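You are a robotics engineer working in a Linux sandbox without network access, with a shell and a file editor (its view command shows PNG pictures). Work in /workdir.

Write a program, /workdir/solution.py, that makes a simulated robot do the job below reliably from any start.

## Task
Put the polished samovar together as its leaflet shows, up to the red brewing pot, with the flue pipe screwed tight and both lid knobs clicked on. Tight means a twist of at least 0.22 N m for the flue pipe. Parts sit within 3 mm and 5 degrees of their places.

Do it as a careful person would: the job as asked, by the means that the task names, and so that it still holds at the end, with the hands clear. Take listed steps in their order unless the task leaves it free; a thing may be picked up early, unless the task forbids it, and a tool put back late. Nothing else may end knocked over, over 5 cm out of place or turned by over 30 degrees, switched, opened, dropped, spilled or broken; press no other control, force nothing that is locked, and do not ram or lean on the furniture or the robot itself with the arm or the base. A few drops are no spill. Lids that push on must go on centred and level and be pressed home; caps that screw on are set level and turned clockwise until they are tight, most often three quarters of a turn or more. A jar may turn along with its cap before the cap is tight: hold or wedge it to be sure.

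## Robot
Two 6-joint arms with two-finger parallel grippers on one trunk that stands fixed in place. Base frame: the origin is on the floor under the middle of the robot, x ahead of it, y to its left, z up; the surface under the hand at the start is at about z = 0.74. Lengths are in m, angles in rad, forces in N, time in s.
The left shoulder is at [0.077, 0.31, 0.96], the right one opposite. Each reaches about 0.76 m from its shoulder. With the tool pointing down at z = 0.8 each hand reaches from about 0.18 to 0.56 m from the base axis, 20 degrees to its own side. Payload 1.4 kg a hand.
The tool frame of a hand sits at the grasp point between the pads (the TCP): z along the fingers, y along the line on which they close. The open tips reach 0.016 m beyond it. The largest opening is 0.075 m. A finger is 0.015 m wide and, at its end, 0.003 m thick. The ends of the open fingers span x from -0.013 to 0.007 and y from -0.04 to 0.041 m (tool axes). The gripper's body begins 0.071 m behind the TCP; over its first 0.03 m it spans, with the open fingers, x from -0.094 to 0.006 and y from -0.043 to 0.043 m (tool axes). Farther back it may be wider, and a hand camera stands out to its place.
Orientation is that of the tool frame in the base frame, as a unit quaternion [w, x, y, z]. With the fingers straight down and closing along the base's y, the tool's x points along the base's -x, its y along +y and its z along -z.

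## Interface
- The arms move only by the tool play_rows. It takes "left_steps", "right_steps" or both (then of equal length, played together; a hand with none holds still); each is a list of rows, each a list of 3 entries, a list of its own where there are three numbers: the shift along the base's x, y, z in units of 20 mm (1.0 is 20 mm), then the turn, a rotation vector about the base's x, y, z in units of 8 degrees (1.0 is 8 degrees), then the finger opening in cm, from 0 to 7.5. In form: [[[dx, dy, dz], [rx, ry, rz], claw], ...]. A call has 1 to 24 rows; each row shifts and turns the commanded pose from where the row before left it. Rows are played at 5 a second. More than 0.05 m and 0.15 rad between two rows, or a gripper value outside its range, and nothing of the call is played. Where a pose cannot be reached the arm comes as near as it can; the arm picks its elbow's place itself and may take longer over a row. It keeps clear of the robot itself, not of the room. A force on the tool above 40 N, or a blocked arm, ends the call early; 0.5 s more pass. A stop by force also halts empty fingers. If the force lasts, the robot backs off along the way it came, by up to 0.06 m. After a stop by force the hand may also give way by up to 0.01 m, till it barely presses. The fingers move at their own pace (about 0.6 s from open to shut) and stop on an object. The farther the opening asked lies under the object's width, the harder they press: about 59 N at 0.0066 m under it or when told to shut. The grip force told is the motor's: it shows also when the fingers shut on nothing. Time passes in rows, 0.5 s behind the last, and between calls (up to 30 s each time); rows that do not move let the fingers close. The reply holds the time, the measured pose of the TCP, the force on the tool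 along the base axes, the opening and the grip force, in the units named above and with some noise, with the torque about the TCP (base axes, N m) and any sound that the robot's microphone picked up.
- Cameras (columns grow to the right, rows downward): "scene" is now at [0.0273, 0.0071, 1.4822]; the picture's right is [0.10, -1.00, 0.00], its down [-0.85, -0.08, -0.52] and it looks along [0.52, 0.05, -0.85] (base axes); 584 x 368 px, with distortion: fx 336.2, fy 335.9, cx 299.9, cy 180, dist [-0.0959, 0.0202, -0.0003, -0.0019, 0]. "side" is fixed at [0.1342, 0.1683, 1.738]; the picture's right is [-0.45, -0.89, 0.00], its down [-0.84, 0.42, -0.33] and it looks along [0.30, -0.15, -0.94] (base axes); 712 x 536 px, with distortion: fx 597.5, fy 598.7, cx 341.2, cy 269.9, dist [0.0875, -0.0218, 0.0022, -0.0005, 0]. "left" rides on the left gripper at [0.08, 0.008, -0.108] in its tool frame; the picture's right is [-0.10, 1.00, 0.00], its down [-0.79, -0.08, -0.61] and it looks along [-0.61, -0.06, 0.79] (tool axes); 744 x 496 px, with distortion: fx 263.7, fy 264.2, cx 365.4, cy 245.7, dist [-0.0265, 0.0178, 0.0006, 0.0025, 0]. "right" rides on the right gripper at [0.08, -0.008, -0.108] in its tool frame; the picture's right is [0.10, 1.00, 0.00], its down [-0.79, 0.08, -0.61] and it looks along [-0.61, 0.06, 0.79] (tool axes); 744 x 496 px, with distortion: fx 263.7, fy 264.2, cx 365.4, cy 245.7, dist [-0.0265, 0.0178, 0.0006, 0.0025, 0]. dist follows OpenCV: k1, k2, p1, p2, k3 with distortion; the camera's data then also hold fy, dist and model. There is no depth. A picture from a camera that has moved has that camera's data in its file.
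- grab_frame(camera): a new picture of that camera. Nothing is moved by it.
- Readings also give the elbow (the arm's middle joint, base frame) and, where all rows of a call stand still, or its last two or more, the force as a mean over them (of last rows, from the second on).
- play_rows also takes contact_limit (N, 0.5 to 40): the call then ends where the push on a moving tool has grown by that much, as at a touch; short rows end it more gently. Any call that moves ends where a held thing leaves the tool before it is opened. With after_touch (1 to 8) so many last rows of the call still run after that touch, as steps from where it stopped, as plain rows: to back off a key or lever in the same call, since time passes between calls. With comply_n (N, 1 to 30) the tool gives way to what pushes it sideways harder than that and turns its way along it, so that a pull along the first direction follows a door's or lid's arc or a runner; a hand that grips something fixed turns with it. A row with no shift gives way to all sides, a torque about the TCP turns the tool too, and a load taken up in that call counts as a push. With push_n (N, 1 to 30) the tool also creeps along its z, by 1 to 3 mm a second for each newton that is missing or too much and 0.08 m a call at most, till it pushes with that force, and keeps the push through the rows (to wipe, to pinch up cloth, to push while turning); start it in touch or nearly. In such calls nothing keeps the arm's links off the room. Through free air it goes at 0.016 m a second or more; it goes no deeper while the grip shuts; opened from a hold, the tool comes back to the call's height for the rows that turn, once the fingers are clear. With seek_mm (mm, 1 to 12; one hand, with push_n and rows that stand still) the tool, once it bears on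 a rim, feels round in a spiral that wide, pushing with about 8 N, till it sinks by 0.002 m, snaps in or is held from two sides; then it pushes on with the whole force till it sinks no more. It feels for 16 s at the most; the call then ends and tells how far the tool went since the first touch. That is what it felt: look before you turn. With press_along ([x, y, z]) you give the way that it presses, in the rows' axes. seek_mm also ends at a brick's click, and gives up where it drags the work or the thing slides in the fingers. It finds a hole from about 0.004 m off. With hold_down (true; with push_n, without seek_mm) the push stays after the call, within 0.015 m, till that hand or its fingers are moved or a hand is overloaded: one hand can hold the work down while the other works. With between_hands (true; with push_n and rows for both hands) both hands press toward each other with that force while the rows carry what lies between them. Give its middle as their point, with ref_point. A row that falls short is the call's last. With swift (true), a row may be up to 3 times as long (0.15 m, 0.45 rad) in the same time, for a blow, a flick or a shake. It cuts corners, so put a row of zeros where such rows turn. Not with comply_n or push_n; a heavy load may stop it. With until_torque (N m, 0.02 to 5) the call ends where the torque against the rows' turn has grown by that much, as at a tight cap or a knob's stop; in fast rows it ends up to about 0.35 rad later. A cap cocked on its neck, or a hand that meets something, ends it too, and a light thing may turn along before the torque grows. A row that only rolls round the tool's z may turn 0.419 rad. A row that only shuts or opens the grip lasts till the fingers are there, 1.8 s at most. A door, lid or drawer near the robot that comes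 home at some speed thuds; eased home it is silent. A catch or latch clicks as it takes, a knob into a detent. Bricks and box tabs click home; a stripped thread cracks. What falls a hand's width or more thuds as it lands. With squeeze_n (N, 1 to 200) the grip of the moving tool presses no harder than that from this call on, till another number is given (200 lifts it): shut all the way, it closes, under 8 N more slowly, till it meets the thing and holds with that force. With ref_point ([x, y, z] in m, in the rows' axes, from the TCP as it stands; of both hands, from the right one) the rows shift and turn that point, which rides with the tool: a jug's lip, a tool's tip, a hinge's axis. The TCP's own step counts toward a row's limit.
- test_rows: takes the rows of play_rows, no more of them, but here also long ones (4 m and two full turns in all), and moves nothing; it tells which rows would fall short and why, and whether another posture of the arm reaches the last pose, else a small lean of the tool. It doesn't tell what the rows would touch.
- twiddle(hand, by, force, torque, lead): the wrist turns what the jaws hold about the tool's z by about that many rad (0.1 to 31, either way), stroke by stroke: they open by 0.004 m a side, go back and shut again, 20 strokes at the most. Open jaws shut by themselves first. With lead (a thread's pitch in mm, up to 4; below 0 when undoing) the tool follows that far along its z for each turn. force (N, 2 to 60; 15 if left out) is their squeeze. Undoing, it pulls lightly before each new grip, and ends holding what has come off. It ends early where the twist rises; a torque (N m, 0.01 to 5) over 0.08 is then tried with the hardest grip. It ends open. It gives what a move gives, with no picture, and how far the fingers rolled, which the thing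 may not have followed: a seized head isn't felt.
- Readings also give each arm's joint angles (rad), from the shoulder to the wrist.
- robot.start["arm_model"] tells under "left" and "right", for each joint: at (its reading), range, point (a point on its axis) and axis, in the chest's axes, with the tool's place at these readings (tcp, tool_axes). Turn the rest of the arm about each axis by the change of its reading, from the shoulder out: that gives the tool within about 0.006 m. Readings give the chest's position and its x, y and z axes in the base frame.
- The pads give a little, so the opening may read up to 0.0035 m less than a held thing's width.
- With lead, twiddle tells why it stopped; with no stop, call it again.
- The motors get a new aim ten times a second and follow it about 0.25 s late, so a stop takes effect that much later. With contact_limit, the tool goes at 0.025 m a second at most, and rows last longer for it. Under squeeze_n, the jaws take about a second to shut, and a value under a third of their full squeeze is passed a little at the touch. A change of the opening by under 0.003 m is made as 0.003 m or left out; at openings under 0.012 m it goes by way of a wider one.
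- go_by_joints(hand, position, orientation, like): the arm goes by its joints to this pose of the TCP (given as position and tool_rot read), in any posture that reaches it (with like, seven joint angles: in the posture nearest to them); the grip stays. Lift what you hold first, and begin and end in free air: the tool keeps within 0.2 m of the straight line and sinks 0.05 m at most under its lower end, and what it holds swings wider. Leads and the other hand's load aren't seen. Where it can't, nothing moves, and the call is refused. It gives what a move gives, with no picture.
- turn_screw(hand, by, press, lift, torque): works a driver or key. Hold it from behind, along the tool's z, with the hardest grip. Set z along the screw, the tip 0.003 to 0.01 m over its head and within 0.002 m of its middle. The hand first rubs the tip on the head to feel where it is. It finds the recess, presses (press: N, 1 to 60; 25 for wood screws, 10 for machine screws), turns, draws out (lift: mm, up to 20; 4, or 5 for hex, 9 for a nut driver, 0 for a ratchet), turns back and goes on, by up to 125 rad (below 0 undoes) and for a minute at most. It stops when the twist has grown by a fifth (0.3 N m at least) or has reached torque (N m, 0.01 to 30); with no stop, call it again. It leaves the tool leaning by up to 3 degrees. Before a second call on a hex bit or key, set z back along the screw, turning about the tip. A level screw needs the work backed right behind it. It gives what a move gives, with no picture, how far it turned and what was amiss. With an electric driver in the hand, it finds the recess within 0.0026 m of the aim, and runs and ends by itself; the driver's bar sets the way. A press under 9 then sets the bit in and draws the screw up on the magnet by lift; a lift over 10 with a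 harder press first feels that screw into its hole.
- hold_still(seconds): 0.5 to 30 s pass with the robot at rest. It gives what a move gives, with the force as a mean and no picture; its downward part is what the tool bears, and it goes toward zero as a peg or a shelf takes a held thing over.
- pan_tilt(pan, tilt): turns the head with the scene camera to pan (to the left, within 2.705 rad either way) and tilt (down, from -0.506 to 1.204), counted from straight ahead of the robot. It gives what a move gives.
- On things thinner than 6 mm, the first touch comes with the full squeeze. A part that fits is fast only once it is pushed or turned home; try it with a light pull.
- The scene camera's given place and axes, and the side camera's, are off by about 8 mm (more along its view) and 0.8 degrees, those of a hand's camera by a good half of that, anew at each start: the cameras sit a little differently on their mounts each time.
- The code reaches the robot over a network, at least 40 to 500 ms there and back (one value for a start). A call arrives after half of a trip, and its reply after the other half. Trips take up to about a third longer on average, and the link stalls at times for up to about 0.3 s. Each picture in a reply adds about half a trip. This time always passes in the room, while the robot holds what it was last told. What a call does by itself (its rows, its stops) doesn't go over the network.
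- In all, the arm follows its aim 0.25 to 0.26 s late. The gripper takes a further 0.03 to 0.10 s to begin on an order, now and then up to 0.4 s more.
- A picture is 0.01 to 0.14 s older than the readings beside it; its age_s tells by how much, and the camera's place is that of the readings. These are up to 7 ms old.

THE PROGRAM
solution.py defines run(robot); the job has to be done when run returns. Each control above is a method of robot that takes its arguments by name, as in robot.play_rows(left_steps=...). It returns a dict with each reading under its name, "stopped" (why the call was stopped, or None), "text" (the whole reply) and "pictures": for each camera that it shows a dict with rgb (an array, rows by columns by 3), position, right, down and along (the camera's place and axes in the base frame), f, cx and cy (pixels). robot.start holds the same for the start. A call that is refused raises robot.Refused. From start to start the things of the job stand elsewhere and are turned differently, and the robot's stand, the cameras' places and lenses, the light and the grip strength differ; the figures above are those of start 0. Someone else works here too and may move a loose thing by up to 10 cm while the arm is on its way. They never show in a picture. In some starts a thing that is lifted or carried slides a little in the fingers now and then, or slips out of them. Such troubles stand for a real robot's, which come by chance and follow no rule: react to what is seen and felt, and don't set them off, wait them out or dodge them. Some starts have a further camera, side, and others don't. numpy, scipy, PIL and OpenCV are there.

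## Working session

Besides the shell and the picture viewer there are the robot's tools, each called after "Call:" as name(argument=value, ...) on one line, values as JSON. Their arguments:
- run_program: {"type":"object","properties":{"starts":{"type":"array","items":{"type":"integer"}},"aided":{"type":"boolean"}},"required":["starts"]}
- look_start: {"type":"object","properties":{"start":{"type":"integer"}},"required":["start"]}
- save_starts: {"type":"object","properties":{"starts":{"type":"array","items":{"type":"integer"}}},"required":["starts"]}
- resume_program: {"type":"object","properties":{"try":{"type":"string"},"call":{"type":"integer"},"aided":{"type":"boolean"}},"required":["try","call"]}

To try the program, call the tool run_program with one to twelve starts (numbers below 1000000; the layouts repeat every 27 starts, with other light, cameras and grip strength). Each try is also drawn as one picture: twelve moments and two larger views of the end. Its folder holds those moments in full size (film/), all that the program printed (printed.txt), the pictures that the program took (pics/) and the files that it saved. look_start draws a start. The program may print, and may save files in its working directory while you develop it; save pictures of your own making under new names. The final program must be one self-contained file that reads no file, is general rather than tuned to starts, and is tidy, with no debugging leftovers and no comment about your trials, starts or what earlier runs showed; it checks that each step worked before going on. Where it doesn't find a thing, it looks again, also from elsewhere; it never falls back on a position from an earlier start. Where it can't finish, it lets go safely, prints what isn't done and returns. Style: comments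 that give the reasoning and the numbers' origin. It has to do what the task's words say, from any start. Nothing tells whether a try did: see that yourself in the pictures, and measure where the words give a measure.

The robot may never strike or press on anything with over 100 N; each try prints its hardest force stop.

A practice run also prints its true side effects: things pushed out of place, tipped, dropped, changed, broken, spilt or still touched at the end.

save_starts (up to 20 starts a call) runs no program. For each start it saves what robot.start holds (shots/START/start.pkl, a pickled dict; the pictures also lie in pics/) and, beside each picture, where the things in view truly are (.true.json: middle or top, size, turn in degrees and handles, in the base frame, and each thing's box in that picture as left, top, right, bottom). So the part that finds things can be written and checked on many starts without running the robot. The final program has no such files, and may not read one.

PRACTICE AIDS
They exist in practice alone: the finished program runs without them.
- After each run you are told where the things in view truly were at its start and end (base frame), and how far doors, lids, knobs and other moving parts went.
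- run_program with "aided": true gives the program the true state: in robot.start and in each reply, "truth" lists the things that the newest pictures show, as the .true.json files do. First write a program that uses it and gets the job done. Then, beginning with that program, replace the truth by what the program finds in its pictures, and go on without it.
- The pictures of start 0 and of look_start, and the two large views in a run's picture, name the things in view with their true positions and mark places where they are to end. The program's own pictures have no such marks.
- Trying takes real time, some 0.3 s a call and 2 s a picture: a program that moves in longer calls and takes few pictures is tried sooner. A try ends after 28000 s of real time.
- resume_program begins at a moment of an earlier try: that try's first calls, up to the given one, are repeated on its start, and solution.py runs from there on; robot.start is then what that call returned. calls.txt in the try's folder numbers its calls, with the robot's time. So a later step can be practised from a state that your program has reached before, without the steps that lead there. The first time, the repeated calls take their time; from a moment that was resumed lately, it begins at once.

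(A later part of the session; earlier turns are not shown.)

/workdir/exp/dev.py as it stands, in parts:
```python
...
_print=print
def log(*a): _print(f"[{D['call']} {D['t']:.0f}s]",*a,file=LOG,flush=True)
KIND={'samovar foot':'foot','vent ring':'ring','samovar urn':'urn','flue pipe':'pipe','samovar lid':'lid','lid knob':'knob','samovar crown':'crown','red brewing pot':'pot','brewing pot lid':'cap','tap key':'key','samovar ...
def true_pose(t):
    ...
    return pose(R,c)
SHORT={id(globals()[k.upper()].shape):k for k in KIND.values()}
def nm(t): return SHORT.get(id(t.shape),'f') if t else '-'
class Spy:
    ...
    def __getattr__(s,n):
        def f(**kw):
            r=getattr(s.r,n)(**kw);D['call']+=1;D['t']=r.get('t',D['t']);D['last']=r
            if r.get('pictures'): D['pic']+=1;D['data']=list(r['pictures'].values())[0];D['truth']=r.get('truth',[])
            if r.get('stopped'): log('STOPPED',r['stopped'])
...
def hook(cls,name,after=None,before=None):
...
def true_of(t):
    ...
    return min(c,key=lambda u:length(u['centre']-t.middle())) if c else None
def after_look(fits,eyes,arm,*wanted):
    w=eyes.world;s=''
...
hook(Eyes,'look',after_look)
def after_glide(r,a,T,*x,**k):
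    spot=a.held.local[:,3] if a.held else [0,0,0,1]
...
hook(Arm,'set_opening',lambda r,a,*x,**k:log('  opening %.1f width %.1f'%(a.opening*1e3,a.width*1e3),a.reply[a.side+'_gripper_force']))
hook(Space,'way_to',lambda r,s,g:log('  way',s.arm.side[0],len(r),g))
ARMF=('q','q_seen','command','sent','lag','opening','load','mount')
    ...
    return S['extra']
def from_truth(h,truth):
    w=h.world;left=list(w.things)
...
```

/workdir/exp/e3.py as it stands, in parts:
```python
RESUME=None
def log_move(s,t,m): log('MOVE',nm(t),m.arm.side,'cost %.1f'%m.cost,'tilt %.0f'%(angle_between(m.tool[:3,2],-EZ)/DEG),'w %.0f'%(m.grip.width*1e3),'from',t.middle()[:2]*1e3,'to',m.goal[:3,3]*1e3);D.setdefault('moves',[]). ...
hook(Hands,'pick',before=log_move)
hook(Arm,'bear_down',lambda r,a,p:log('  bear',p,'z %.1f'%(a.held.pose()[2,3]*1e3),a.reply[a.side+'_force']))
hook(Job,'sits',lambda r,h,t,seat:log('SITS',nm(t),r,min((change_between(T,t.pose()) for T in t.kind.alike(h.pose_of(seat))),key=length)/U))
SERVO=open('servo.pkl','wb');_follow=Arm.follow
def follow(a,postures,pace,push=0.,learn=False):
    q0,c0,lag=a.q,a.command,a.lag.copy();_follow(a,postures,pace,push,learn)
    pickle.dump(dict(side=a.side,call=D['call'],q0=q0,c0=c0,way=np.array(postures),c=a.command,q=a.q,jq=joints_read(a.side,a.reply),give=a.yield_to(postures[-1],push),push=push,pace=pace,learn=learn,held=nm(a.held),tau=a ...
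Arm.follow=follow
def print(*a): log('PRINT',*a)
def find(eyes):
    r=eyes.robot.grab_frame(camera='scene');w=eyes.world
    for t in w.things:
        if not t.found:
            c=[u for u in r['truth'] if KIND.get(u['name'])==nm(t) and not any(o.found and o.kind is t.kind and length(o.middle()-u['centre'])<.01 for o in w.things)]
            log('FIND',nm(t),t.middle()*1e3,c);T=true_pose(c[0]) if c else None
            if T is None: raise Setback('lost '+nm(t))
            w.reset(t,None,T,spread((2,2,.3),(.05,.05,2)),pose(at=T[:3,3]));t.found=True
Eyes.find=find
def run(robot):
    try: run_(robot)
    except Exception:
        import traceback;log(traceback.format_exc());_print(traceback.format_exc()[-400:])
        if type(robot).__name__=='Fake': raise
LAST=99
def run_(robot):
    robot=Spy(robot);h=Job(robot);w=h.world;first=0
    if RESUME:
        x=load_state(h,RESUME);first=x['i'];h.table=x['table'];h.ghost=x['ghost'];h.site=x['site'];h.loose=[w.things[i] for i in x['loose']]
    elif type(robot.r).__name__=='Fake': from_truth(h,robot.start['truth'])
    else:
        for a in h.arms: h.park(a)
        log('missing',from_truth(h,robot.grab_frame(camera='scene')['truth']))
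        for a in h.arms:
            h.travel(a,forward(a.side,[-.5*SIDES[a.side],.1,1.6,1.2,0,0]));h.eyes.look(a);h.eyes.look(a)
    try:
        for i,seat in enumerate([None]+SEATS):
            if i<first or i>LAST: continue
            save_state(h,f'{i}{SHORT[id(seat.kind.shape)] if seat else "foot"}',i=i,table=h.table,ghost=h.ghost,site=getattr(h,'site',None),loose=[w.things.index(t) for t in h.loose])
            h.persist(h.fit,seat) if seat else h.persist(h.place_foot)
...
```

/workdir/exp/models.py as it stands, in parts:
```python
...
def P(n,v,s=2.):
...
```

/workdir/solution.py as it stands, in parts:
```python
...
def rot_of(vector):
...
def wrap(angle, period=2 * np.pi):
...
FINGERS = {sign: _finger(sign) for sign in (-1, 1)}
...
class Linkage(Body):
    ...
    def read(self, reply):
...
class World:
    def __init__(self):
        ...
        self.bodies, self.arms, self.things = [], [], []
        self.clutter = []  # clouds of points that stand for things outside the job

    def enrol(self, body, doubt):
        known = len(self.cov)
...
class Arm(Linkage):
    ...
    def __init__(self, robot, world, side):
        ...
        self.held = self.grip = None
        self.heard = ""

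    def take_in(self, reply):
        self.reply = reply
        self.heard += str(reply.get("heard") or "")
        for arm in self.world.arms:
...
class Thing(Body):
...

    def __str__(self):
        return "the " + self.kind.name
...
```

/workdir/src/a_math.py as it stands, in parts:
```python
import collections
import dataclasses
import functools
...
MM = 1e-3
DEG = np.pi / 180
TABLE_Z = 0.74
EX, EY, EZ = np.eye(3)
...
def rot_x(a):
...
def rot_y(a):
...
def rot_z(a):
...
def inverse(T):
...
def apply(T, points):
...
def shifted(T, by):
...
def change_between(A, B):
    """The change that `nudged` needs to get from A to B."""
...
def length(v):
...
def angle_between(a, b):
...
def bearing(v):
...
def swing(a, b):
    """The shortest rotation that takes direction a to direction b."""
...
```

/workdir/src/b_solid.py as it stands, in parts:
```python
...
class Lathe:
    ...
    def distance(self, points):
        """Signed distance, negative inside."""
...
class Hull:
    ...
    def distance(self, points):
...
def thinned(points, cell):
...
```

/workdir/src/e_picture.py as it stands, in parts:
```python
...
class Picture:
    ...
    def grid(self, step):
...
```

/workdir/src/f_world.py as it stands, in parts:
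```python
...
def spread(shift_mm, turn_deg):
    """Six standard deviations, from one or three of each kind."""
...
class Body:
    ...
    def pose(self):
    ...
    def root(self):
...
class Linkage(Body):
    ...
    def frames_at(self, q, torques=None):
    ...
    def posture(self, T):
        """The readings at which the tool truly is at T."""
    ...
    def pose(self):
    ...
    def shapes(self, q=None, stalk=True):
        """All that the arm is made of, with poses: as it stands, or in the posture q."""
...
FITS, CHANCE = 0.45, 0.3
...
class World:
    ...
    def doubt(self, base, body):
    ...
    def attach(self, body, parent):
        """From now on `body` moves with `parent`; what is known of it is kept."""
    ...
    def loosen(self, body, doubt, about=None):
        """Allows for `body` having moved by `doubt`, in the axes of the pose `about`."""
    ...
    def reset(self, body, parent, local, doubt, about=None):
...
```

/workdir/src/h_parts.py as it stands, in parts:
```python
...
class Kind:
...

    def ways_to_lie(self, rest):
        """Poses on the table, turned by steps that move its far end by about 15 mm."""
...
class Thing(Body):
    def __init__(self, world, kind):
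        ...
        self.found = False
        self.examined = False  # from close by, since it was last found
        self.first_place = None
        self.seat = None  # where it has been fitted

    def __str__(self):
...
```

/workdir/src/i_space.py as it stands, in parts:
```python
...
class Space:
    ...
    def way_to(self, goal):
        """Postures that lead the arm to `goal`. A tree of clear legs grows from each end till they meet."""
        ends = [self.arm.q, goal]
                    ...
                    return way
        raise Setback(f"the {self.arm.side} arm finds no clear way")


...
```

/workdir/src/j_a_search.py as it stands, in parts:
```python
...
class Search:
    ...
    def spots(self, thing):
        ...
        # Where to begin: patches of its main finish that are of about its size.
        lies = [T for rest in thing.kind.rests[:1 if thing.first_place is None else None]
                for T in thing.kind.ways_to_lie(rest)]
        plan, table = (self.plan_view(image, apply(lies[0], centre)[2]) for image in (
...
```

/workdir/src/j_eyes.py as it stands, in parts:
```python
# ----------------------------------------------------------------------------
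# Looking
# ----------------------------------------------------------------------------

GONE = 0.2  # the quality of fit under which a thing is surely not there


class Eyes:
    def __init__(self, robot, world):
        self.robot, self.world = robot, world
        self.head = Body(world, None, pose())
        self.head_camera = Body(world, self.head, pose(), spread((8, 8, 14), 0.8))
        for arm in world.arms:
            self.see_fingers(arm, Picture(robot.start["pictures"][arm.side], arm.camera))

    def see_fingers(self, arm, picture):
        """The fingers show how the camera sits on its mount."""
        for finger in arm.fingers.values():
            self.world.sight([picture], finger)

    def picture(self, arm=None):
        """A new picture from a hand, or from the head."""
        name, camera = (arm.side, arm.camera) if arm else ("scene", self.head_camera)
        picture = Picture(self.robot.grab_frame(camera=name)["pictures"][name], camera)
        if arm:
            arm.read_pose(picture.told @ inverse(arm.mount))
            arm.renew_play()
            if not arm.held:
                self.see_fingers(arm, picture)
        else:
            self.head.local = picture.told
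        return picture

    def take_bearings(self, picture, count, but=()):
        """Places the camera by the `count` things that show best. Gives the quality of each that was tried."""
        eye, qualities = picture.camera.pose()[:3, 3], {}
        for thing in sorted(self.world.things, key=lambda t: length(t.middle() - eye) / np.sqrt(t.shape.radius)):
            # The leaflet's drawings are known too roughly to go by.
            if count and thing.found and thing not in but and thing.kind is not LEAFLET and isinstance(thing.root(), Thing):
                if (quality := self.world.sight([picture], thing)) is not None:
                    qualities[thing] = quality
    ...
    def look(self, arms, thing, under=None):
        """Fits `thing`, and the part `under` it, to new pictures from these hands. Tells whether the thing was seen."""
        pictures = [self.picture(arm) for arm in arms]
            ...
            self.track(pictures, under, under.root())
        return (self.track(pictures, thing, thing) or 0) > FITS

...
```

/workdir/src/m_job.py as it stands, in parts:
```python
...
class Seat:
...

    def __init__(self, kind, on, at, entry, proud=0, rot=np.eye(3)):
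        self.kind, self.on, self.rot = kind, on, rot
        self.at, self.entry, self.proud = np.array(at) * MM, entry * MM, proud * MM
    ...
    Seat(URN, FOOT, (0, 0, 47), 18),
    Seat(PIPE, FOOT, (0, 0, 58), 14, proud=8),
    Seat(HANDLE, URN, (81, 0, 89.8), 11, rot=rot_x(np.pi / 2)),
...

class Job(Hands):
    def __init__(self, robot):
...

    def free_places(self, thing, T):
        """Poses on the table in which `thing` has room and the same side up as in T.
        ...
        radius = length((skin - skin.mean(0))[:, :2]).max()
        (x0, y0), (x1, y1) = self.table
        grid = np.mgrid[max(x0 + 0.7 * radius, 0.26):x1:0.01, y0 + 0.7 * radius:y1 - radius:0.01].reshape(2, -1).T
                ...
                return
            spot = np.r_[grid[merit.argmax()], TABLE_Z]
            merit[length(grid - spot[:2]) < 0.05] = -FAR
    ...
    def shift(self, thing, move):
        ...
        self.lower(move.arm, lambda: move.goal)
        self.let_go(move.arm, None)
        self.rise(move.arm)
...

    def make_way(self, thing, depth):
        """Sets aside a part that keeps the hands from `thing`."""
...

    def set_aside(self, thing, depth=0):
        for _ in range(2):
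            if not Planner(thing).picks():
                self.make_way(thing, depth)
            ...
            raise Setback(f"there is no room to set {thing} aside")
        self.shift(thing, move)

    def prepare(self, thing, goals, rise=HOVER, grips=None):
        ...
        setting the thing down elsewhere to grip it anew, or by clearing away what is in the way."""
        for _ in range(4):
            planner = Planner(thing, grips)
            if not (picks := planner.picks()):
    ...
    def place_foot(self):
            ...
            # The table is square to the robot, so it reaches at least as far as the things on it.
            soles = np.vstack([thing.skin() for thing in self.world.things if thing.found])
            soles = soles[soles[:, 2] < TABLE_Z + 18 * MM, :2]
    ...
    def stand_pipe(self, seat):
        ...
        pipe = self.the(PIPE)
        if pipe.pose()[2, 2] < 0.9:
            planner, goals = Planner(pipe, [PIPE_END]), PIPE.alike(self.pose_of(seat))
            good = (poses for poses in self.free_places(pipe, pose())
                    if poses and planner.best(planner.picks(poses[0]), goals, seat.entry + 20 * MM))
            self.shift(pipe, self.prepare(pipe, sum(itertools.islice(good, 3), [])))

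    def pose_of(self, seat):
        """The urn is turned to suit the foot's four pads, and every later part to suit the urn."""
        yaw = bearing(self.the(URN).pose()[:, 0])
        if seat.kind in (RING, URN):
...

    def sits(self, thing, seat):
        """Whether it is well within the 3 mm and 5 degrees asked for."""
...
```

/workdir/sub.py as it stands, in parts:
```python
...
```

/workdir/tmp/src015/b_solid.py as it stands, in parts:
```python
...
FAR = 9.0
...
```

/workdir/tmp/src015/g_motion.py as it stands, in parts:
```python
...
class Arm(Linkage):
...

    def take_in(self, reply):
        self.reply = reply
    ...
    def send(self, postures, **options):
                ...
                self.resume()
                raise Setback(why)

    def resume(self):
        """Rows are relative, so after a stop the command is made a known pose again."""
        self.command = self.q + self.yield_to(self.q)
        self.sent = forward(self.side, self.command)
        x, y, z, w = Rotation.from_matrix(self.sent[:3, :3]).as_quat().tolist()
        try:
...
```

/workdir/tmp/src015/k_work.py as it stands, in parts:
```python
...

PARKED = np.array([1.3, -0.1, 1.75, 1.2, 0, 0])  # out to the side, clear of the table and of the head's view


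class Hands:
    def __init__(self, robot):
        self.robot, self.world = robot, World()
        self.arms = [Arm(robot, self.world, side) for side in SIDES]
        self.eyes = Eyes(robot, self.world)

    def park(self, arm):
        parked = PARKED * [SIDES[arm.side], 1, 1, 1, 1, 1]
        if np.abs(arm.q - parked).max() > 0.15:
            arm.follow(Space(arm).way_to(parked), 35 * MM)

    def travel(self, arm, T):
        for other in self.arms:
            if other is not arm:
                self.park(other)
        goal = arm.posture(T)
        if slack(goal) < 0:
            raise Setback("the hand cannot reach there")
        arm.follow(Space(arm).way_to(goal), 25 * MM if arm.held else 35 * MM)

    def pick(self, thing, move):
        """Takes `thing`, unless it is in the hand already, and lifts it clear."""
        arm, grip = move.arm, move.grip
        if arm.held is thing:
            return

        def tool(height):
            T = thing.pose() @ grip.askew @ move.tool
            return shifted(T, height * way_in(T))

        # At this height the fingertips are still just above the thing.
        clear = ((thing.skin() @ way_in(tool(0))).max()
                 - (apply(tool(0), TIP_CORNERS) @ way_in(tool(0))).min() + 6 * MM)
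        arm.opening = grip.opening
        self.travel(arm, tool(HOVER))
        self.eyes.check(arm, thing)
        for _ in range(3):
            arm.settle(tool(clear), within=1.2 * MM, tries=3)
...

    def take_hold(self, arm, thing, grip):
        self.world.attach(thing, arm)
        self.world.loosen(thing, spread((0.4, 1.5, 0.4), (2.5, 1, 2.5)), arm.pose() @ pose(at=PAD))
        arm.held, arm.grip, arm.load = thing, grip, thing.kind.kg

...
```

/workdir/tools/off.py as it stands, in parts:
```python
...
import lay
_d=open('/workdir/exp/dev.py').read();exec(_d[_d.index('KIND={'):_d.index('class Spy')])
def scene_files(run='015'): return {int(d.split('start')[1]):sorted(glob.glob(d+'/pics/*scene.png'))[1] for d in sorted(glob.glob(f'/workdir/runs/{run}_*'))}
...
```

```bash
cd /workdir && export OMP_NUM_THREADS=1 && python - <<'E'
from sub import *
sub('h','''    def ways_to_lie(self''','''    def at_rest(self, T):
        """The pose nearest to T in which it rests on the table."""
        tilt = min(self.rests, key=lambda rest: abs(rest * DEG - angle_between(T[:3, 2], EZ)))
        axis = rot_z(bearing(T[:, 2])) @ rot_y(tilt * DEG) @ EZ
        return self.on_table(pose(swing(T[:3, 2], axis) @ T[:3, :3]), *apply(T, self.shape.centre)[:2])

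    def ways_to_lie(self''')
sub('h','''        self.first_place = None
''','''        self.first_place = None
        self.fell = False
''')
sub('i','''        raise Setback(f"the {self.arm.side} arm finds no clear way")
''','')
sub('i','"""Postures that lead the arm to `goal`. A tree','"""Postures that lead the arm to `goal`, if any. A tree')
sub('g','''                raise Setback(why)
''','''                raise Setback(why)
            if self.has_dropped():
                raise Setback(f"{self.held} has slipped out")

    def has_dropped(self):
        return self.held and self.width < self.grip.width / 3
''')
J='/workdir/src/j_eyes.py'
sub(J,'Tells whether the thing was seen.','Gives the thing\'s quality.')
sub(J,'return (self.track(pictures, thing, thing) or 0) > FITS','''return self.track(pictures, thing, thing)

    def check(self, arms, thing, under=None):
        if (quality := self.look(arms, thing, under)) is not None and quality < CHANCE:
            thing.set_found(False)
            raise Setback(f"{thing} is not where it should be")''')
between('k','PARKED =','    def take_hold','''PARKED = np.array([1.3, -0.1, 1.75, 1.2, 0, 0])  # out to the side, clear of the table and of the head's view
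OVERLOOK = np.array([-0.5, 0.1, 1.6, 1.2, 0, 0])  # high over the middle of the table


def clearing(tool, thing):
    """How far the tool has to rise for its fingertips to be just above the thing."""
    return (thing.skin() @ way_in(tool)).max() - (apply(tool, TIP_CORNERS) @ way_in(tool)).min() + 6 * MM


class Hands:
    def __init__(self, robot):
        self.robot, self.world = robot, World()
        self.arms = [Arm(robot, self.world, side) for side in SIDES]
        self.eyes = Eyes(robot, self.world)
        self.busy = []  # the arm at work, and the other if it is watching

    def other(self, arm):
        return next(each for each in self.arms if each is not arm)

    def go(self, arm, posture):
        if slack(posture) < 0 or not (way := Space(arm).way_to(posture)):
            raise Setback(f"the {arm.side} arm finds no way")
        arm.follow(way, 25 * MM if arm.held else 35 * MM)

    def park(self, arm):
        if np.abs(arm.q - arm.mirrored(PARKED)).max() > 0.15:
            self.go(arm, arm.mirrored(PARKED))

    def travel(self, arm, T):
        self.park(self.other(arm))
        self.busy = [arm]
        self.go(arm, arm.posture(T))

    def watch(self, thing, T, tools):
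        """One camera is unsure of distance. So the other hand looks at `thing`, at T, from another side,
        where it is out of the way of a hand that works at the poses `tools`."""
        arm, other = self.busy[0], self.other(self.busy[0])
        blocking = [item for tool in tools for item in arm.shapes(arm.posture(tool))]
        _, view = viewpoint([other], thing, T, 55 * DEG, [arm.camera.pose()[:3, 3]], blocking)
        if view is not None and (way := Space(other).way_to(other.posture(view))):
            other.follow(way, 35 * MM)
            self.busy = [arm, other]

    def grasp(self, thing, move):
        arm, grip = move.arm, move.grip

        def tool(height):
            T = thing.pose() @ grip.askew @ move.tool
            return shifted(T, height * way_in(T))

        # The fingers take their new opening at once, so they must have room for that where they are.
        space = Space(arm)
        if min(space.gaps(arm.q, each, 6 * MM).min() for each in np.linspace(arm.opening, grip.opening, 6)) < 5 * MM:
            self.park(arm)
        arm.opening, clear = grip.opening, clearing(tool(0), thing)
        self.travel(arm, tool(max(HOVER, clear)))
        self.world.loosen(thing, spread((0.7, 0.7, 0), (0, 0, 1)), pose(at=thing.middle()))
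        self.eyes.take_stock(self.eyes.picture(arm), within=0.33)
        if not all(each.found for each in self.world.things):
            raise Setback("something has been moved")
        for _ in range(3):
            arm.settle(tool(clear), within=1.2 * MM, tries=3)
            self.eyes.check([arm], thing)
            if length((tool(clear) - arm.pose())[:2, 3]) < 2 * MM:
                break
        arm.settle(tool(0), within=1 * MM, tries=3)
        arm.set_opening(max(grip.width - 10 * MM, 0), step=8 * MM)
        if abs(arm.width + 1 * MM - grip.width) > 3 * MM:
            arm.set_opening(grip.opening)
            thing.examined = False
            raise Setback(f"the fingers have not got hold of {thing}")
        self.take_hold(arm, thing, grip)
        thing.local = thing.local @ grip.askew

    def pick(self, thing, move):
        """Takes `thing`, unless it is in the hand already, and lifts it clear."""
        if move.arm.held is not thing:
            self.grasp(thing, move)
            self.rise(move.arm, HOVER)
            self.eyes.look([move.arm], thing)

''')
sub('g','''    def take_in(self''','''    def mirrored(self, posture):
        """A posture of the left arm, as this arm takes it."""
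        return posture * [SIDES[self.side], 1, 1, 1, SIDES[self.side], SIDES[self.side]]

    def take_in(self''')
between('k','        arm.held, arm.grip, arm.load = thing, grip',None,'''        arm.held, arm.grip, arm.load, arm.opening = thing, grip, thing.kind.kg, 0

    def let_go(self, arm, parent):
        thing = arm.held
        self.world.attach(thing, parent)
        self.world.loosen(thing, spread(1, 2))
        arm.held, arm.load = None, 0.0
        arm.follow([arm.q], 5 * MM)  # without the load the arm would spring up
        arm.opening = arm.width
        arm.set_opening(arm.grip.opening, step=15 * MM)

    def rise(self, arm, by):
        """Lifts the hand, as far as it has room."""
        for share in (1, 0.85, 0.7, 0.4):
            T = shifted(arm.pose(), share * by * way_in(arm.pose()))
            if slack(arm.posture(T)) > 0.02:
                return arm.glide(T)

    def leave(self, arm, under=None):
        """Lets go of the held thing, draws back, and sees that it has stayed."""
        thing = arm.held
        self.let_go(arm, under)
        if under:
            self.world.loosen(under.root(), spread((0.5, 0.5, 0), (0, 0, 0.5)))
        else:
            self.rests(thing)
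        self.rise(arm, max(HOVER, clearing(arm.pose(), thing) + 6 * MM))
        self.eyes.check(self.busy, thing, under)

    def rests(self, thing):
        """Takes it as known that `thing` rests on the table."""
        level = pose(at=thing.middle())
        self.world.loosen(thing, spread((0, 0, 2), (2, 2, 0)), level)
        self.world.insist(None, thing, thing.kind.at_rest(thing.pose()), spread((999, 999, 0.3), (0.2, 0.2, 999)), level)

    def lower(self, arm, goal, under=None, entry=0.0, proud=0.0):
        """Brings the held thing down to the pose `goal()`, on the part `under` or on the table. It meets
        that part `entry` m above this pose, and comes to rest `proud` m above it."""
        thing = arm.held

        def tool(height, aside=0, steps=0):
            return shifted(turned(goal(), steps), height * EZ + aside) @ inverse(thing.local)

        def miss():
            return (thing.pose() - goal())[:3, 3]

        self.travel(arm, tool(entry + 20 * MM))
        swept = [tool(0, 0, steps) for steps in range(0, TURNS, 2 if arm.grip is PIPE_END else TURNS)]
        self.watch(thing, shifted(goal(), entry * EZ),
                   [arm.pose()] + [T for T in swept + [tool(55 * MM)] if slack(arm.posture(T)) > 0])
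        self.eyes.look(self.busy, thing, under)
        for attempt in range(7):
            aside = min(attempt, 1) * 1.3 * MM * rot_z(2.4 * attempt) @ EX
            for _ in range(4):
                arm.settle(tool(entry + 5 * MM, aside), within=0.6 * MM if under else 3 * MM)
                self.eyes.look(self.busy, thing, under)
                if length((miss() - aside)[:2]) < 0.8 * MM or not under:
                    break
            # The arm is soft, so a step that is blocked presses with a few newtons only.
            height, last = miss()[2], FAR
            while height > proud + 0.8 * MM and last - height > 1.5 * MM:
                arm.glide(tool(max(height - 7 * MM, proud - 1.5 * MM), aside), pace=3 * MM)
                height, last = miss()[2], height
            arm.bear_down(3)
            if miss()[2] > proud + 2 * MM:
                self.world.loosen(thing, spread(1, 1.5))
                self.eyes.look(self.busy, thing, under)
            if miss()[2] < proud + (2.5 if under else 8) * MM:
                return
        raise Setback(f"{thing} does not go in")

    def click_on(self, arm):
        """Presses a knob ever harder till it is heard to snap. Push fits take up to 25 N."""
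        for push in range(8, 33, 4):
            if "snap" not in arm.heard:
                arm.bear_down(push)
        arm.bear_down(2)
        return "snap" in arm.heard

    def screw_tight(self, arm, goal, under):
        """Turns the pipe clockwise, stroke by stroke, till its twist is well over the 0.22 N m asked for."""
        pipe, twists = arm.held, [0.07]  # the wrist's own friction, in N m, which the median will tell better

        def rolled(T, angle):
            axis = pose(at=goal()[:3, 3])
            return axis @ pose(rot_z(angle)) @ inverse(axis) @ T

        # Pushing down starts the thread. Once the twist rises, a harder push keeps the foot from
        # turning on the table; if it turns even so, the twist that it keeps up has to do.
        stiff = strained = 0
        for _ in range(12):
            T = arm.pose()
            while slack(arm.posture(T := rolled(T, -0.07 if stiff else -0.3))) > REACH_SLACK:
                T[2, 3] = arm.pose()[2, 3]
                arm.glide(T, push=24 if stiff else 7)
                twist = arm.reply[arm.side + "_moment"][2]
                twists += [twist] * (twist < 0.2)
                twist -= np.median(twists)
                stiff = 4 if twist > 0.12 else max(stiff - 1, 0)
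                strained += twist > 0.27
                if twist > 0.38 or strained > 5:
                    return arm.bear_down(2)
            self.let_go(arm, under)
            back = [arm.pose()]
            while slack(arm.posture(T := rolled(back[-1], 0.15))) > REACH_SLACK:
                back.append(T)
            arm.follow([arm.posture(T) for T in back], 10 * MM)
            self.world.loosen(under, spread((1, 1, 0), (0, 0, 1)))
            self.eyes.look(self.busy, pipe, under.group()[0])
            turn = bearing(back[-1][:, 0]) - bearing(arm.grip.tools[0][:, 0])
            arm.settle(pose(rot_z(turn), np.r_[goal()[:2, 3], pipe.pose()[2, 3]]) @ arm.grip.tools[0], within=1 * MM)
            arm.set_opening(0)
            self.take_hold(arm, pipe, arm.grip)
        raise Setback("the flue pipe does not get tight")


''')
open('/workdir/src/l_survey.py','w').write('''# ----------------------------------------------------------------------------
# Getting to know where everything is
# ----------------------------------------------------------------------------

class Stuck(Exception):
    """The job cannot be finished."""


class Survey(Hands):
    def __init__(self, robot):
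        super().__init__(robot)
        # Large things come first: what they explain in a picture cannot be taken for a small one.
        for kind in (LEAFLET, LID, FOOT, URN, POT, HOLDER, CROWN, RING, PIPE, CAP, KEY, KNOB, KNOB):
            Thing(self.world, kind)
        for x in (0, 60):
            fork = pose(rot_x(np.pi / 2), np.array([x, 0, 16.6]) * MM)
            self.world.reset(Thing(self.world, HANDLE), self.the(HOLDER), fork, spread(0.7, 1))
        robot.pan_tilt(pan=0.08, tilt=0.95)  # takes in the table from the trunk to the top of the leaflet

    def the(self, kind):
        return next(thing for thing in self.world.things if thing.kind is kind)

    def missing(self):
        return [thing for thing in self.world.things if not thing.found]

    def go_and_see(self, thing, T, slant, seen_from):
        """Takes a hand to a new view of `thing` at T, and adds it to the places `seen_from`. Gives that hand, if any."""
        tallest = max((min(2 * other.shape.radius, 0.14) for other in self.missing()), default=0)
        arm, tool = viewpoint([arm for arm in self.arms if not arm.held], thing, T, slant, seen_from,
                              lowest=TABLE_Z + tallest + 50 * MM)
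        if arm:
            self.travel(arm, tool)
            seen_from.append(arm.camera.pose()[:3, 3])
        return arm

    def find_all(self, guess=lambda picture, thing: None):
        """Finds what is missing: from the head, then from the hands round its last place, then all over
        the table. `guess` may find it elsewhere than on the table."""
        for arm in self.arms:
            if not arm.held:
                self.park(arm)
        overview = self.eyes.search()
        for arm in self.arms:
            # Till its camera has seen the parts, a hand may be centimetres from where it is read to be.
            if self.world.doubt(None, arm)[3:].max() > 2 * DEG and self.the(URN).found + self.the(FOOT).found:
                self.travel(arm, arm.frames_at(arm.mirrored(OVERLOOK))[-1])
                self.eyes.take_bearings(self.eyes.picture(arm), 99)
        for thing in self.missing():
            seen_from, lying = [], thing.kind.ways_to_lie(thing.kind.rests[0])[0]
            places = [] if thing.first_place is None else [thing.pose(), thing.kind.at_rest(thing.pose())] * 2
            places += [shifted(lying, [x, y, 0]) for y in (-0.2, 0.1, 0.4) for x in (0.25, 0.55)]
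            for T in places:
                if not thing.found and (arm := self.go_and_see(thing, T, 45 * DEG, seen_from)):
                    guess(self.eyes.search(arm).picture, thing)
                    del seen_from[:-2]
            if not thing.found:
                raise Stuck(f"{thing} cannot be found")
        self.world.clutter = overview.clutter()

    def examine(self, thing):
        """Sees from close by which way round `thing` lies and, if it fell, whether it lies flat."""
        seen_from, turns = [], thing.kind.mix_ups
        lead = 0 if len(turns) > 1 else np.inf
        if thing.fell:
            self.world.loosen(thing, spread(4, 6), pose(at=thing.middle()))
        for view in range(3):
            # The foot's pads show only from low down.
            if (lead < 2.5 or thing.fell and view < 2) and (
                    arm := self.go_and_see(thing, thing.pose(), (66 if thing.kind is FOOT else 40) * DEG, seen_from)):
                self.eyes.take_bearings(picture := self.eyes.picture(arm), 4, [thing])
                self.eyes.track([picture], thing.group()[0], thing)
                if lead < 2.5:
                    lead = max(lead, self.eyes.tell_turn(picture, thing, turns, lead))
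        if thing.fell and (np.abs(change_between(thing.pose(), thing.kind.at_rest(thing.pose()))) < spread(2.5, 5)).all():
            self.rests(thing)
        thing.examined, thing.fell = True, False


''')
between('m','class Job(Hands)','    def free_places','''class Job(Survey):
    def __init__(self, robot):
        super().__init__(robot)
        self.loose = [thing for thing in self.world.things if thing.kind.grips]
        self.table = None  # corners of the part of the table that may be used
        self.site = None
        self.ghost = []  # clouds of points where the samovar is going to stand

''')
between('m','    def free_places','        (x0, y0), (x1, y1) = self.table','''    def free_places(self, thing, rest):
        """Poses on the table, tilted by `rest`, in which `thing` has room: a list for each spot, the handiest first."""
        others = [other.skin() for other in self.world.things if other is not thing]
        taken = cKDTree(thinned(np.vstack(others + self.world.clutter + self.ghost)[:, :2], 5 * MM))
        T = thing.kind.on_table(pose(rot_x(rest * DEG)))
        radius = length(apply(T, thing.shape.coarse_skin)[:, :2]).max()
''')
sub('m','np.r_[grid[merit.argmax()], TABLE_Z]','np.r_[grid[merit.argmax()], 0]')
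between('m','        self.let_go(move.arm, None)','    def make_way','''        self.leave(move.arm)

    def stopover(self, planner, onward):
        """The best move to a free place, counting the cost `onward(pose)` of going on from there."""
        thing, best, spots = planner.thing, Move(), 0
        picks = planner.picks()
        for poses in self.free_places(thing, thing.kind.rests[0]) if picks else ():
            for T in poses:
                move = planner.best(picks, [T] if T[2, 2] > 0.9 else thing.kind.alike(T))
                if move.cost < best.cost and (cost := move.cost + onward(move.goal)) < best.cost:
                    best = dataclasses.replace(move, cost=cost)
            spots += bool(best)
            if best.cost < picks[0].cost + 3 * spots:
                break
        return best

    def free_hands(self, but=None):
        for arm in self.arms:
            if arm.held and arm.held is not but:
                self.set_aside(arm.held)

''')
sub('m','''    def set_aside(self, thing, depth=0):
''','''    def set_aside(self, thing, depth=0):
        self.free_hands(but=thing)
''')
between('m','        for _ in range(4):\n            planner = Planner','                self.shift(thing, move)\n            else','''        def direct(start=None):
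            return planner.best([pick for pick in planner.picks(start) if pick.grip.firm], goals, rise)

        self.free_hands(but=thing)
        for _ in range(4):
            planner = Planner(thing, grips)
            if not planner.picks():
                self.make_way(thing, 0)
            elif move := direct():
                return move
            elif move := self.stopover(planner, lambda T: direct(T).cost):
''')
sub('m','thing.skin() for thing in self.world.things if thing.found]','thing.skin() for thing in self.world.things]')
sub('m','''        if pipe.pose()[2, 2] < 0.9:
            planner, goals = Planner(pipe, [PIPE_END]), PIPE.alike(self.pose_of(seat))
            good = (poses for poses in self.free_places(pipe, pose())
                    if poses and planner.best(planner.picks(poses[0]), goals, seat.entry + 20 * MM))
''','''        planner, goals = Planner(pipe, [PIPE_END]), PIPE.alike(self.pose_of(seat))

        def ready(start=None):
            return planner.best([pick for pick in planner.picks(start) if pick.grip is PIPE_END], goals, seat.entry + 20 * MM)

        if not ready():
            good = (poses for poses in self.free_places(pipe, 0) if poses and ready(poses[0]))
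''')
between('m','    def sits(self',None,'''    def nearest_fit(self, thing, seat):
        return min(thing.kind.alike(self.pose_of(seat)), key=lambda T: length(change_between(T, thing.pose())))

    def sits(self, thing, seat):
        """Whether it is well within the 3 mm and 5 degrees asked for."""
        off = change_between(self.nearest_fit(thing, seat), thing.pose())
        turn = off[3:5] if thing.kind.fold == TURNS else off[3:]
        return length(off[:3]) < 2.6 * MM and length(turn) < 4 * DEG

    def bring(self, thing, seat):
        """Puts `thing` into its seat, and keeps hold of it."""
        kind = thing.kind
        if kind is URN:
            self.clear_round_site()
        if kind is PIPE:
            self.stand_pipe(seat)
        move = self.prepare(thing, kind.alike(self.pose_of(seat)), seat.entry + 20 * MM, seat.grips)
        turn = min(kind.alike(pose()), key=lambda T: np.abs(self.pose_of(seat) @ T - move.goal).sum())
        self.pick(thing, move)
        move.arm.heard = ""
        self.lower(move.arm, lambda: self.pose_of(seat) @ turn, self.the(seat.on), seat.entry, seat.proud)
        thing.seat = seat

    def fit(self, seat):
        under = self.the(seat.on)
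        thing = min((thing for thing in self.loose if thing.kind is seat.kind),
                    key=lambda thing: (thing.parent not in self.arms, length(thing.middle() - self.pose_of(seat)[:3, 3])))
        if not thing.seat:
            self.bring(thing, seat)
        elif picks := Planner(thing, seat.grips).picks():
            self.grasp(thing, picks[0])
        else:
            raise Setback(f"no hand can get at {thing} in its seat")
        arm, fast = thing.parent, thing.kind is PIPE
        if thing.kind is PIPE:
            self.screw_tight(arm, lambda: self.pose_of(seat), under)
            self.world.loosen(under, spread((6, 6, 0), 0))  # the last turn may have taken the foot along
            self.eyes.tell_turn(self.eyes.picture(self.busy[-1]), under, [inverse(T) for T in spins(70, 6)])
        if thing.kind is KNOB:
            fast = self.click_on(arm)
        self.leave(arm, under, fast)
        if not fast and not self.sits(thing, seat):
            thing.seat = None
            raise Setback(f"{thing} does not sit right")
        # Now its seat tells its height and tilt better than the pictures do.
        self.world.loosen(thing, spread(0.7, 1))
        self.world.insist(under, thing, self.nearest_fit(thing, seat),
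                          spread((0.4 if fast else 1.5,) * 2 + (0.3,), (0.3, 0.3, 999)), pose(at=thing.middle()))
        self.loose.remove(thing)

    def look_in_seat(self, seat, picture, thing):
        """A part that is not on the table may have fallen into its seat."""
        if seat and not thing.found and thing.kind is seat.kind:
            under, before = self.the(seat.on), self.world.state()
            self.world.reset(thing, under, inverse(under.pose()) @ shifted(self.pose_of(seat), seat.proud / 2 * EZ), spread(3, 5))
            if self.eyes.tell_turn(picture, thing, thing.kind.mix_ups) <= 0:
                return self.world.restore(before)
            thing.set_found(True)
            thing.fell, thing.seat = True, seat if seat.proud else None

    def back_off(self):
        """Gets the hand clear after a setback. It keeps what it carries, but lifts nothing that may be fastened."""
        for arm in self.busy[:1]:
            with contextlib.suppress(Setback):
                arm.send([arm.command])  # fingers that are empty now shut
            if arm.has_dropped():
                arm.held.set_found(False)
                arm.held.fell, arm.held.seat = True, None
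                self.let_go(arm, None)
            elif arm.held and arm.held.seat:
                self.let_go(arm, self.the(arm.held.seat.on))
            if arm.pose()[2, 3] < 1.03:
                self.rise(arm, 60 * MM)

    def persist(self, seat=None):
        """Does one step of the leaflet, as often as it takes. The first step, without a seat, is the foot's."""
        for attempt in range(8):
            try:
                if attempt:
                    self.back_off()
                if self.missing():
                    self.find_all(functools.partial(self.look_in_seat, seat))
                for thing in sorted(self.loose, key=lambda thing: thing.middle()[1]):
                    if not thing.examined:
                        self.examine(thing)
                return self.fit(seat) if seat else self.place_foot()
            except Setback as setback:
                print(f"Trying again: {setback}")
        raise Stuck("too many setbacks")

    def withdraw(self):
        """Sets down what is held, and parks the arms."""
        for step in (self.free_hands, *(functools.partial(self.park, arm) for arm in self.busy[::-1] + self.arms)):
            with contextlib.suppress(Setback):
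                step()


def run(robot):
    job = Job(robot)
    try:
        for seat in [None, *SEATS]:
            job.persist(seat)
    except Stuck as reason:
        print(f"Giving up: {reason}. Not fitted: {', '.join(map(str, job.loose))}.")
    job.withdraw()


''')
sub('m','entry, proud=0, rot=np.eye(3)):','entry, proud=0, rot=np.eye(3), grips=None):')
sub('m','self.kind, self.on, self.rot = kind, on, rot','self.kind, self.on, self.rot, self.grips = kind, on, rot, grips')
sub('m','14, proud=8)','14, proud=8, grips=[PIPE_END])')
sub('a','import dataclasses','import contextlib\nimport dataclasses')
sub('k','def leave(self, arm, under=None):','def leave(self, arm, under=None, fast=False):')
sub('k','and sees that it has stayed.','and sees that it has stayed, unless it is `fast`.')
sub('k','''        self.eyes.check(self.busy, thing, under)

    def rests''','''        (self.eyes.look if fast else self.eyes.check)(self.busy, thing, under)

    def rests''')
E
```

```text
(no output)
```

```bash
cd /workdir && export OMP_NUM_THREADS=1 && python - <<'E'
from sub import *
between('h','        self.examined = False  # from','    def __str__','''        self.first_place = None
        self.strayed = False  # it has been lost, and may lie in any way
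        self.examined = False  # from close by, since it was last found
        self.seat = None  # where it has been put in

''')
sub('h','''        self.examined = False
        for thing''','''        self.examined, self.seat = False, None
        self.strayed |= not found
        for thing''')
sub('l','thing.fell','thing.strayed',0);sub('l','if it fell,','if it has strayed,')
sub('m','thing.fell, thing.seat = True, seat if','thing.seat = seat if')
sub('m','                arm.held.fell, arm.held.seat = True, None\n','')
sub('m','        move.arm.heard = ""\n','')
sub('m','''        kind = thing.kind
        if kind is URN''','''        kind, self.world.heard = thing.kind, ""
        if kind is URN''')
sub('g','''        self.heard = ""
''','');sub('g','self.heard +=','self.world.heard +=');sub('k','arm.heard','self.world.heard',0)
sub('f','''outside the job
''','''outside the job
        self.heard = ""
''')
sub('/workdir/src/j_a_search.py','''[T for rest in thing.kind.rests[:1 if thing.first_place is None else None]
                for T in''','[T for rest in thing.kind.rests[:None if thing.strayed else 1] for T in')
D='/workdir/exp/dev.py'
between(D,'def after_look','def after_glide','''PEND=[];FITLOG=[]
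def flush():
    for n,c,p in PEND:
        w=p.camera.world;a=p.camera.parent;arm=isinstance(a,Linkage)
        pickle.dump(dict(pic=n,call=c,side=a.side if arm else 'scene',cam=p.camera.pose(),tool=a.pose() if arm else None,width=a.width if arm else 0,things=[(nm(t),t.pose(),None,nm(t.parent) if isinstance(t.parent,Thing) else 'arm' if t.parent else None) for t in w.things if t.found],truth=D['truth']),SNAPS);SNAPS.flush()
    if PEND: log('look',''.join(getattr(p.camera.parent,'side','s')[0] for n,c,p in PEND),' '.join(FITLOG),raw=1)
    PEND.clear();FITLOG.clear()
hook(Eyes,'picture',lambda p,*a:PEND.append((D['pic'],D['call'],p)),lambda *a:FITLOG and flush())
hook(World,'sight',lambda q,w,ps,b,*g:q is not None and not g and nm(b)!='f' and FITLOG.append(f'{nm(b)[:4]}{q*100:.0f}'))
def tr(u): return f"true {np.array(u['centre'][:2])*1e3} {np.array(u['foot_top_z'])*1e3} t{u['tilt']} y{u['yaw']}" if u else ''
_track=Eyes.track
def track(e,ps,seen,moved):
    T0=moved.local;q=_track(e,ps,seen,moved);T=seen.pose();d=change_between(T0,moved.local)
    FITLOG.append(f"| {nm(seen)} q{(q or 0)*100:.0f} d{length(d[:3])*1e3:.1f},{length(d[3:])/DEG:.1f} {T[:3,3]*1e3} t{angle_between(T[:3,2],EZ)/DEG:.1f} {tr(true_of(seen))}");return q
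Eyes.track=track
hook(Eyes,'tell_turn',lambda l,e,p,t,*a:FITLOG.append(f"| TURN {nm(t)} lead {l:.1f} yaw {bearing(t.pose()[:,2*(t.kind is PIPE)])/DEG:.0f}"))
hook(Search,'find',lambda r,s,t:FITLOG.append(f"| FIND {nm(t)} {t.middle()*1e3 if t.found else 'NO'}"))
''')
sub(D,"def log(*a): _print(","def log(*a,raw=0):\n    if not raw: flush()\n    _print(")
sub(D,"            r=getattr(s.r,n)","            if n!='grab_frame': flush()\n            r=getattr(s.r,n)")
sub(D,"D['truth']=r.get('truth',[])","D['truth']=[u for u in D['truth'] if u['name'] not in [v['name'] for v in r.get('truth',[])]]+r.get('truth',[])")
sub(D,"SHORT={id(globals()[k.upper()].shape):k for k in KIND.values()}","SHORT={id(globals()[k.upper()].shape):k for k in [*KIND.values(),'leaflet']}")
sub(D,"len(r),g))","r and len(r),g))")
between(D,"ARMF=","def from_truth",'''import io
def _named():
    N={}
    for k,v in globals().items():
        if isinstance(v,Kind): N.update({k:v,k+'s':v.shape},**{f'{k}{i}':g for i,g in enumerate(v.grips)})
    return dict(N,pe=PIPE_END,f1=FINGERS[1],f2=FINGERS[-1],robot=D['robot'],**{f'seat{i}':s for i,s in enumerate(SEATS)})
def save_state(h,name):
    ids={id(v):k for k,v in _named().items()};P=pickle.Pickler(f:=open(f'state_{name}.pkl','wb'));P.persistent_id=lambda o:ids.get(id(o)) or ('class'+o.__name__ if isinstance(o,type) and globals().get(o.__name__) is o else None)
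    R=[a.reply for a in h.arms]
    for a in h.arms: a.reply=None
    P.dump((h,D['call']));f.close()
    for a,r in zip(h.arms,R): a.reply=r
    log('=== STATE',name,'cpu %.0f'%time.process_time())
def load_state(f):
    N=_named();P=pickle.Unpickler(open(f,'rb'));P.persistent_load=lambda k:globals()[k[5:]] if k.startswith('class') else N[k];h,D['call']=P.load();return h
''')
between(D,"def from_truth",None,'')
open('/workdir/exp/e3.py','w').write('''RESUME=None
LAST=99
def log_move(s,t,m): log('MOVE',nm(t),m.arm.side,'cost %.1f'%m.cost,'tilt %.0f'%(angle_between(m.tool[:3,2],-EZ)/DEG),'w %.0f'%(m.grip.width*1e3),'from',t.middle()[:2]*1e3,'to',m.goal[:3,3]*1e3);D.setdefault('moves',[]).append(f'{nm(t)}:{m.arm.side[0]}{m.cost:.0f}')
hook(Hands,'pick',before=log_move)
hook(Arm,'bear_down',lambda r,a,p:log('  bear',p,'z %.1f'%(a.held.pose()[2,3]*1e3),a.reply[a.side+'_force']))
hook(Job,'nearest_fit',lambda T,h,t,seat:log('SITS',nm(t),change_between(T,t.pose())/U))
_vp=viewpoint
def viewpoint(arms,thing,T,slant,unlike=(),*a,**k):
    t0=time.process_time();arm,tool=_vp(arms,thing,T,slant,unlike,*a,**k);m=apply(T,thing.shape.centre)
    if arm: v=(tool@arm.mount)[:3,3]-m;log('VIEW',nm(thing),arm.side,'d %.2f el %.0f'%(length(v),90-angle_between(v,EZ)/DEG),'apart',[round(angle_between(v,p-m)/DEG) for p in unlike],'cpu %.1f'%(time.process_time()-t0))
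    else: log('VIEW',nm(thing),'NONE cpu %.1f'%(time.process_time()-t0))
    return arm,tool
def print(*a): log('PRINT',*a);D.setdefault('said',[]).append(f"{D['call']}:"+' '.join(a).replace('Trying again: ','')[:44])
def verdict(robot):
    robot.grab_frame(camera='scene');T={}
    for u in D['truth']: T.setdefault(KIND.get(u['name']),[]).append(u)
    if 'urn' not in T: return ''
    u=T['urn'][0];R=rot_z(u['yaw']*DEG);o=np.array(T['foot'][0]['centre']);o[2]=0;out='';worst=0
    for k,at,fold in[('ring',(0,0,782),0),('urn',(0,-27,843),1),('pipe',(0,0,866),0),('key',(0,-86,841),2),('handle',(81,0,877),0),('handle',(-81,0,877),0),('lid',(0,0,906),2),('knob',(44,0,916),0),('knob',(-44,0,916),0),('crown',(0,0,933),0),('pot',(2,0,970),1),('cap',(0,0,1006),0),('foot',(0,0,776),4)]:
        e,v=min(((R.T@(v['centre']-o)*1e3-at,v) for v in T[k]),key=lambda x:length(x[0]));a=wrap(v['yaw']-u['yaw'],360/fold) if fold else 0
        log('END',k,e,'yaw %.0f tilt'%a,v['tilt']);worst=max(worst,length(e))
        if length(e)>2.5 or abs(a)>3.5 or v['tilt']>3 and k!='handle': out+=f' {k}:{length(e):.1f}mm,{a:.0f}d,t{v["tilt"]}'
    return 'OK %.1f'%worst if not out else 'CHECK'+out[:150]
_persist=Job.persist
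def persist(h,seat=None):
    i=SEATS.index(seat)+1 if seat else 0
    if i>LAST or i<D.get('first',0): return
    save_state(h,f'{i}{SHORT[id(seat.kind.shape)] if seat else "foot"}');_persist(h,seat)
Job.persist=persist
hook(Job,'place_foot',before=lambda h:h.table is None and save_state(h,'0surveyed'))
_run=run
def run(robot):
    global Job
    robot=Spy(robot)
    try:
        if RESUME:
            import re;h=load_state(RESUME);Job=lambda r:h;D['first']=int(re.search(r'state_(\\d+)',RESUME)[1])
            for a in h.arms: a.reply=robot.start
        _run(robot);v=verdict(robot);log('VERDICT',v,D.get('said'));_print(v,'cpu %.0f'%time.process_time(),D.get('said',[])[:6])
    except Exception:
        import traceback;log(traceback.format_exc());_print(traceback.format_exc()[-500:])
''')
E
cat > tools/fake.py <<'E'
"""Kinematic dry run with perfect eyes: python tools/fake.py "starts" """
import sys,os,pickle;os.environ['OMP_NUM_THREADS']=os.environ['OPENBLAS_NUM_THREADS']='1';sys.path.insert(0,'/workdir/tools');import lay
os.makedirs('/workdir/tmp/fake',exist_ok=True);os.chdir('/workdir/tmp/fake')
exec(compile(open('/workdir/solution.py').read(),'/workdir/solution.py','exec'))
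class Fake:
    class Refused(Exception): pass
    def __init__(s,n):
        s.start=pickle.load(open(f'/workdir/shots/{n}/start.pkl','rb'));s.truth=lay.full(n);s.r={k:v for k,v in s.start.items() if k!='pictures'};s.T={};s.t=0
        for h in SIDES:
            w,x,y,z=s.r[h+'_tool_rot'];s.T[h]=pose(Rotation.from_quat([x,y,z,w]).as_matrix(),s.r[h+'_position'])
    def pan_tilt(s,**k): return s.play_rows()
    def grab_frame(s,camera): return dict(pictures={camera:s.start['pictures'][camera]})
    def play_rows(s,**k):
        for h in SIDES:
            for sh,ro,c in k.get(h+'_steps',[]):
                assert length(sh)*.02<.05 and length(ro)*8*DEG<.15,(sh,ro)
                s.T[h]=pose(rot_of(np.array(ro)*8*DEG)@s.T[h][:3,:3],s.T[h][:3,3]+np.array(sh)*.02);s.r[h+'_grip_width']=max(c/100,D.get('w',0));s.t+=.2
            x,y,z,w=Rotation.from_matrix(s.T[h][:3,:3]).as_quat();s.r[h+'_tool_rot']=[w,x,y,z];s.r[h+'_position']=s.T[h][:3,3];s.r[h+'_moment']=[0,0,.6 if D['call']>D.get('sc',0)+25 else .07]
        s.t+=1;return dict(s.r,t=s.t,stopped=None,text='')
Arm.FRICTION=np.zeros(6);Arm.STIFFNESS=Arm.STIFFNESS*1e6;Arm.BACKLASH=0
World._fit=lambda *a:(.7,50)
def picture(s,arm=None):
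    p=type('P',(),{})();p.camera=arm.camera if arm else s.head_camera;return p
Eyes.picture=picture;Eyes.tell_turn=lambda *a:9
class Search:
    def __init__(s,w,p): s.w=w;s.picture=p
    def clutter(s): return []
    def find(s,t):
        w=s.w;truth=D['robot'].r.truth;name={v:k for k,v in KIND.items()}.get(nm(t));hs=[u for u in truth if u['name']=='samovar handle']
        c=[u for u in truth if u['name']==name and not any(o.found and o.kind is t.kind and length(o.middle()-u['centre'])<.01 for o in w.things)]
        if t.kind is HOLDER and not c: c=[dict(min(hs,key=lambda u:np.dot(u['centre'],rot_z(u['yaw']*DEG)[:,0])),name='polishing holder',tilt=0,foot_top_z=[.74])]
        if t.kind is LEAFLET:
            lf=[u for u in truth if u['name']=='samovar leaflet'];c,yaw=(lf[0]['centre'],lf[0]['yaw']) if lf else ([max(u['centre'][0] for u in truth if u['name'] in KIND and u['centre'][1]>-.1)+.16,.13],-90)
            T=pose(rot_z((yaw+90)*DEG),[*c[:2],.74])@pose(at=[-.096,0,0])
        else: T=D.pop('fallen') if t.strayed else true_pose(c[0])
        w.reset(t,None,T,spread(1,1));t.set_found(True)
hook(Hands,'grasp',before=lambda s,t,m:D.update(w=m.grip.width));hook(Hands,'screw_tight',before=lambda *a:D.update(sc=D['call']))
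def dry(n):
    D.update(moves=[],said=[],call=0);t0=time.process_time()
    try: _run(Spy(Fake(n)))
    except Exception:
        import traceback;_print(traceback.format_exc()[-700:])
    _print(n,'cpu %.0f sim %.0f'%(time.process_time()-t0,D['t']),' '.join(D['moves']),sorted({s.split(':',1)[1] for s in D['said']}),flush=True)
if __name__=='__main__':
    for n in eval(sys.argv[1]): dry(n)
E
python tools/mk.py exp/dev.py exp/e3.py && python tools/fake.py "[0]" && grep -E "VIEW|STATE|PRINT" tmp/fake/log.txt
```

```text
t()
                                       ~~~~~~~~~~~~~~~^^
  File "/workdir/solution.py", line 2375, in g
    r=f(*a,**k)
  File "/workdir/solution.py", line 2198, in place_foot
    site, foot = self.choose_site(), self.the(FOOT)
                 ~~~~~~~~~~~~~~~~^^
  File "/workdir/solution.py", line 2183, in choose_site
    facing = min(map(shoulder, SIDES), key=lambda point: length(self.holder.middle() - point))
  File "/workdir/solution.py", line 2183, in <lambda>
    facing = min(map(shoulder, SIDES), key=lambda point: length(self.holder.middle() - point))
                                                                ^^^^^^^^^^^
AttributeError: 'Job' object has no attribute 'holder'

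0 cpu 1 sim 49  []
[1 1s] === STATE 0foot cpu 1
[6 22s] VIEW key right d 0.21 el 50 apart [] cpu 0.0
[7 25s] VIEW pot right d 0.22 el 50 apart [] cpu 0.0
[8 28s] VIEW lid right d 0.21 el 50 apart [] cpu 0.0
[9 31s] VIEW pipe left d 0.22 el 36 apart [] cpu 0.0
[12 44s] VIEW foot left d 0.22 el 24 apart [] cpu 0.0
[13 46s] VIEW urn left d 0.24 el 50 apart [] cpu 0.0
[14 49s] === STATE 0surveyed cpu 1
```

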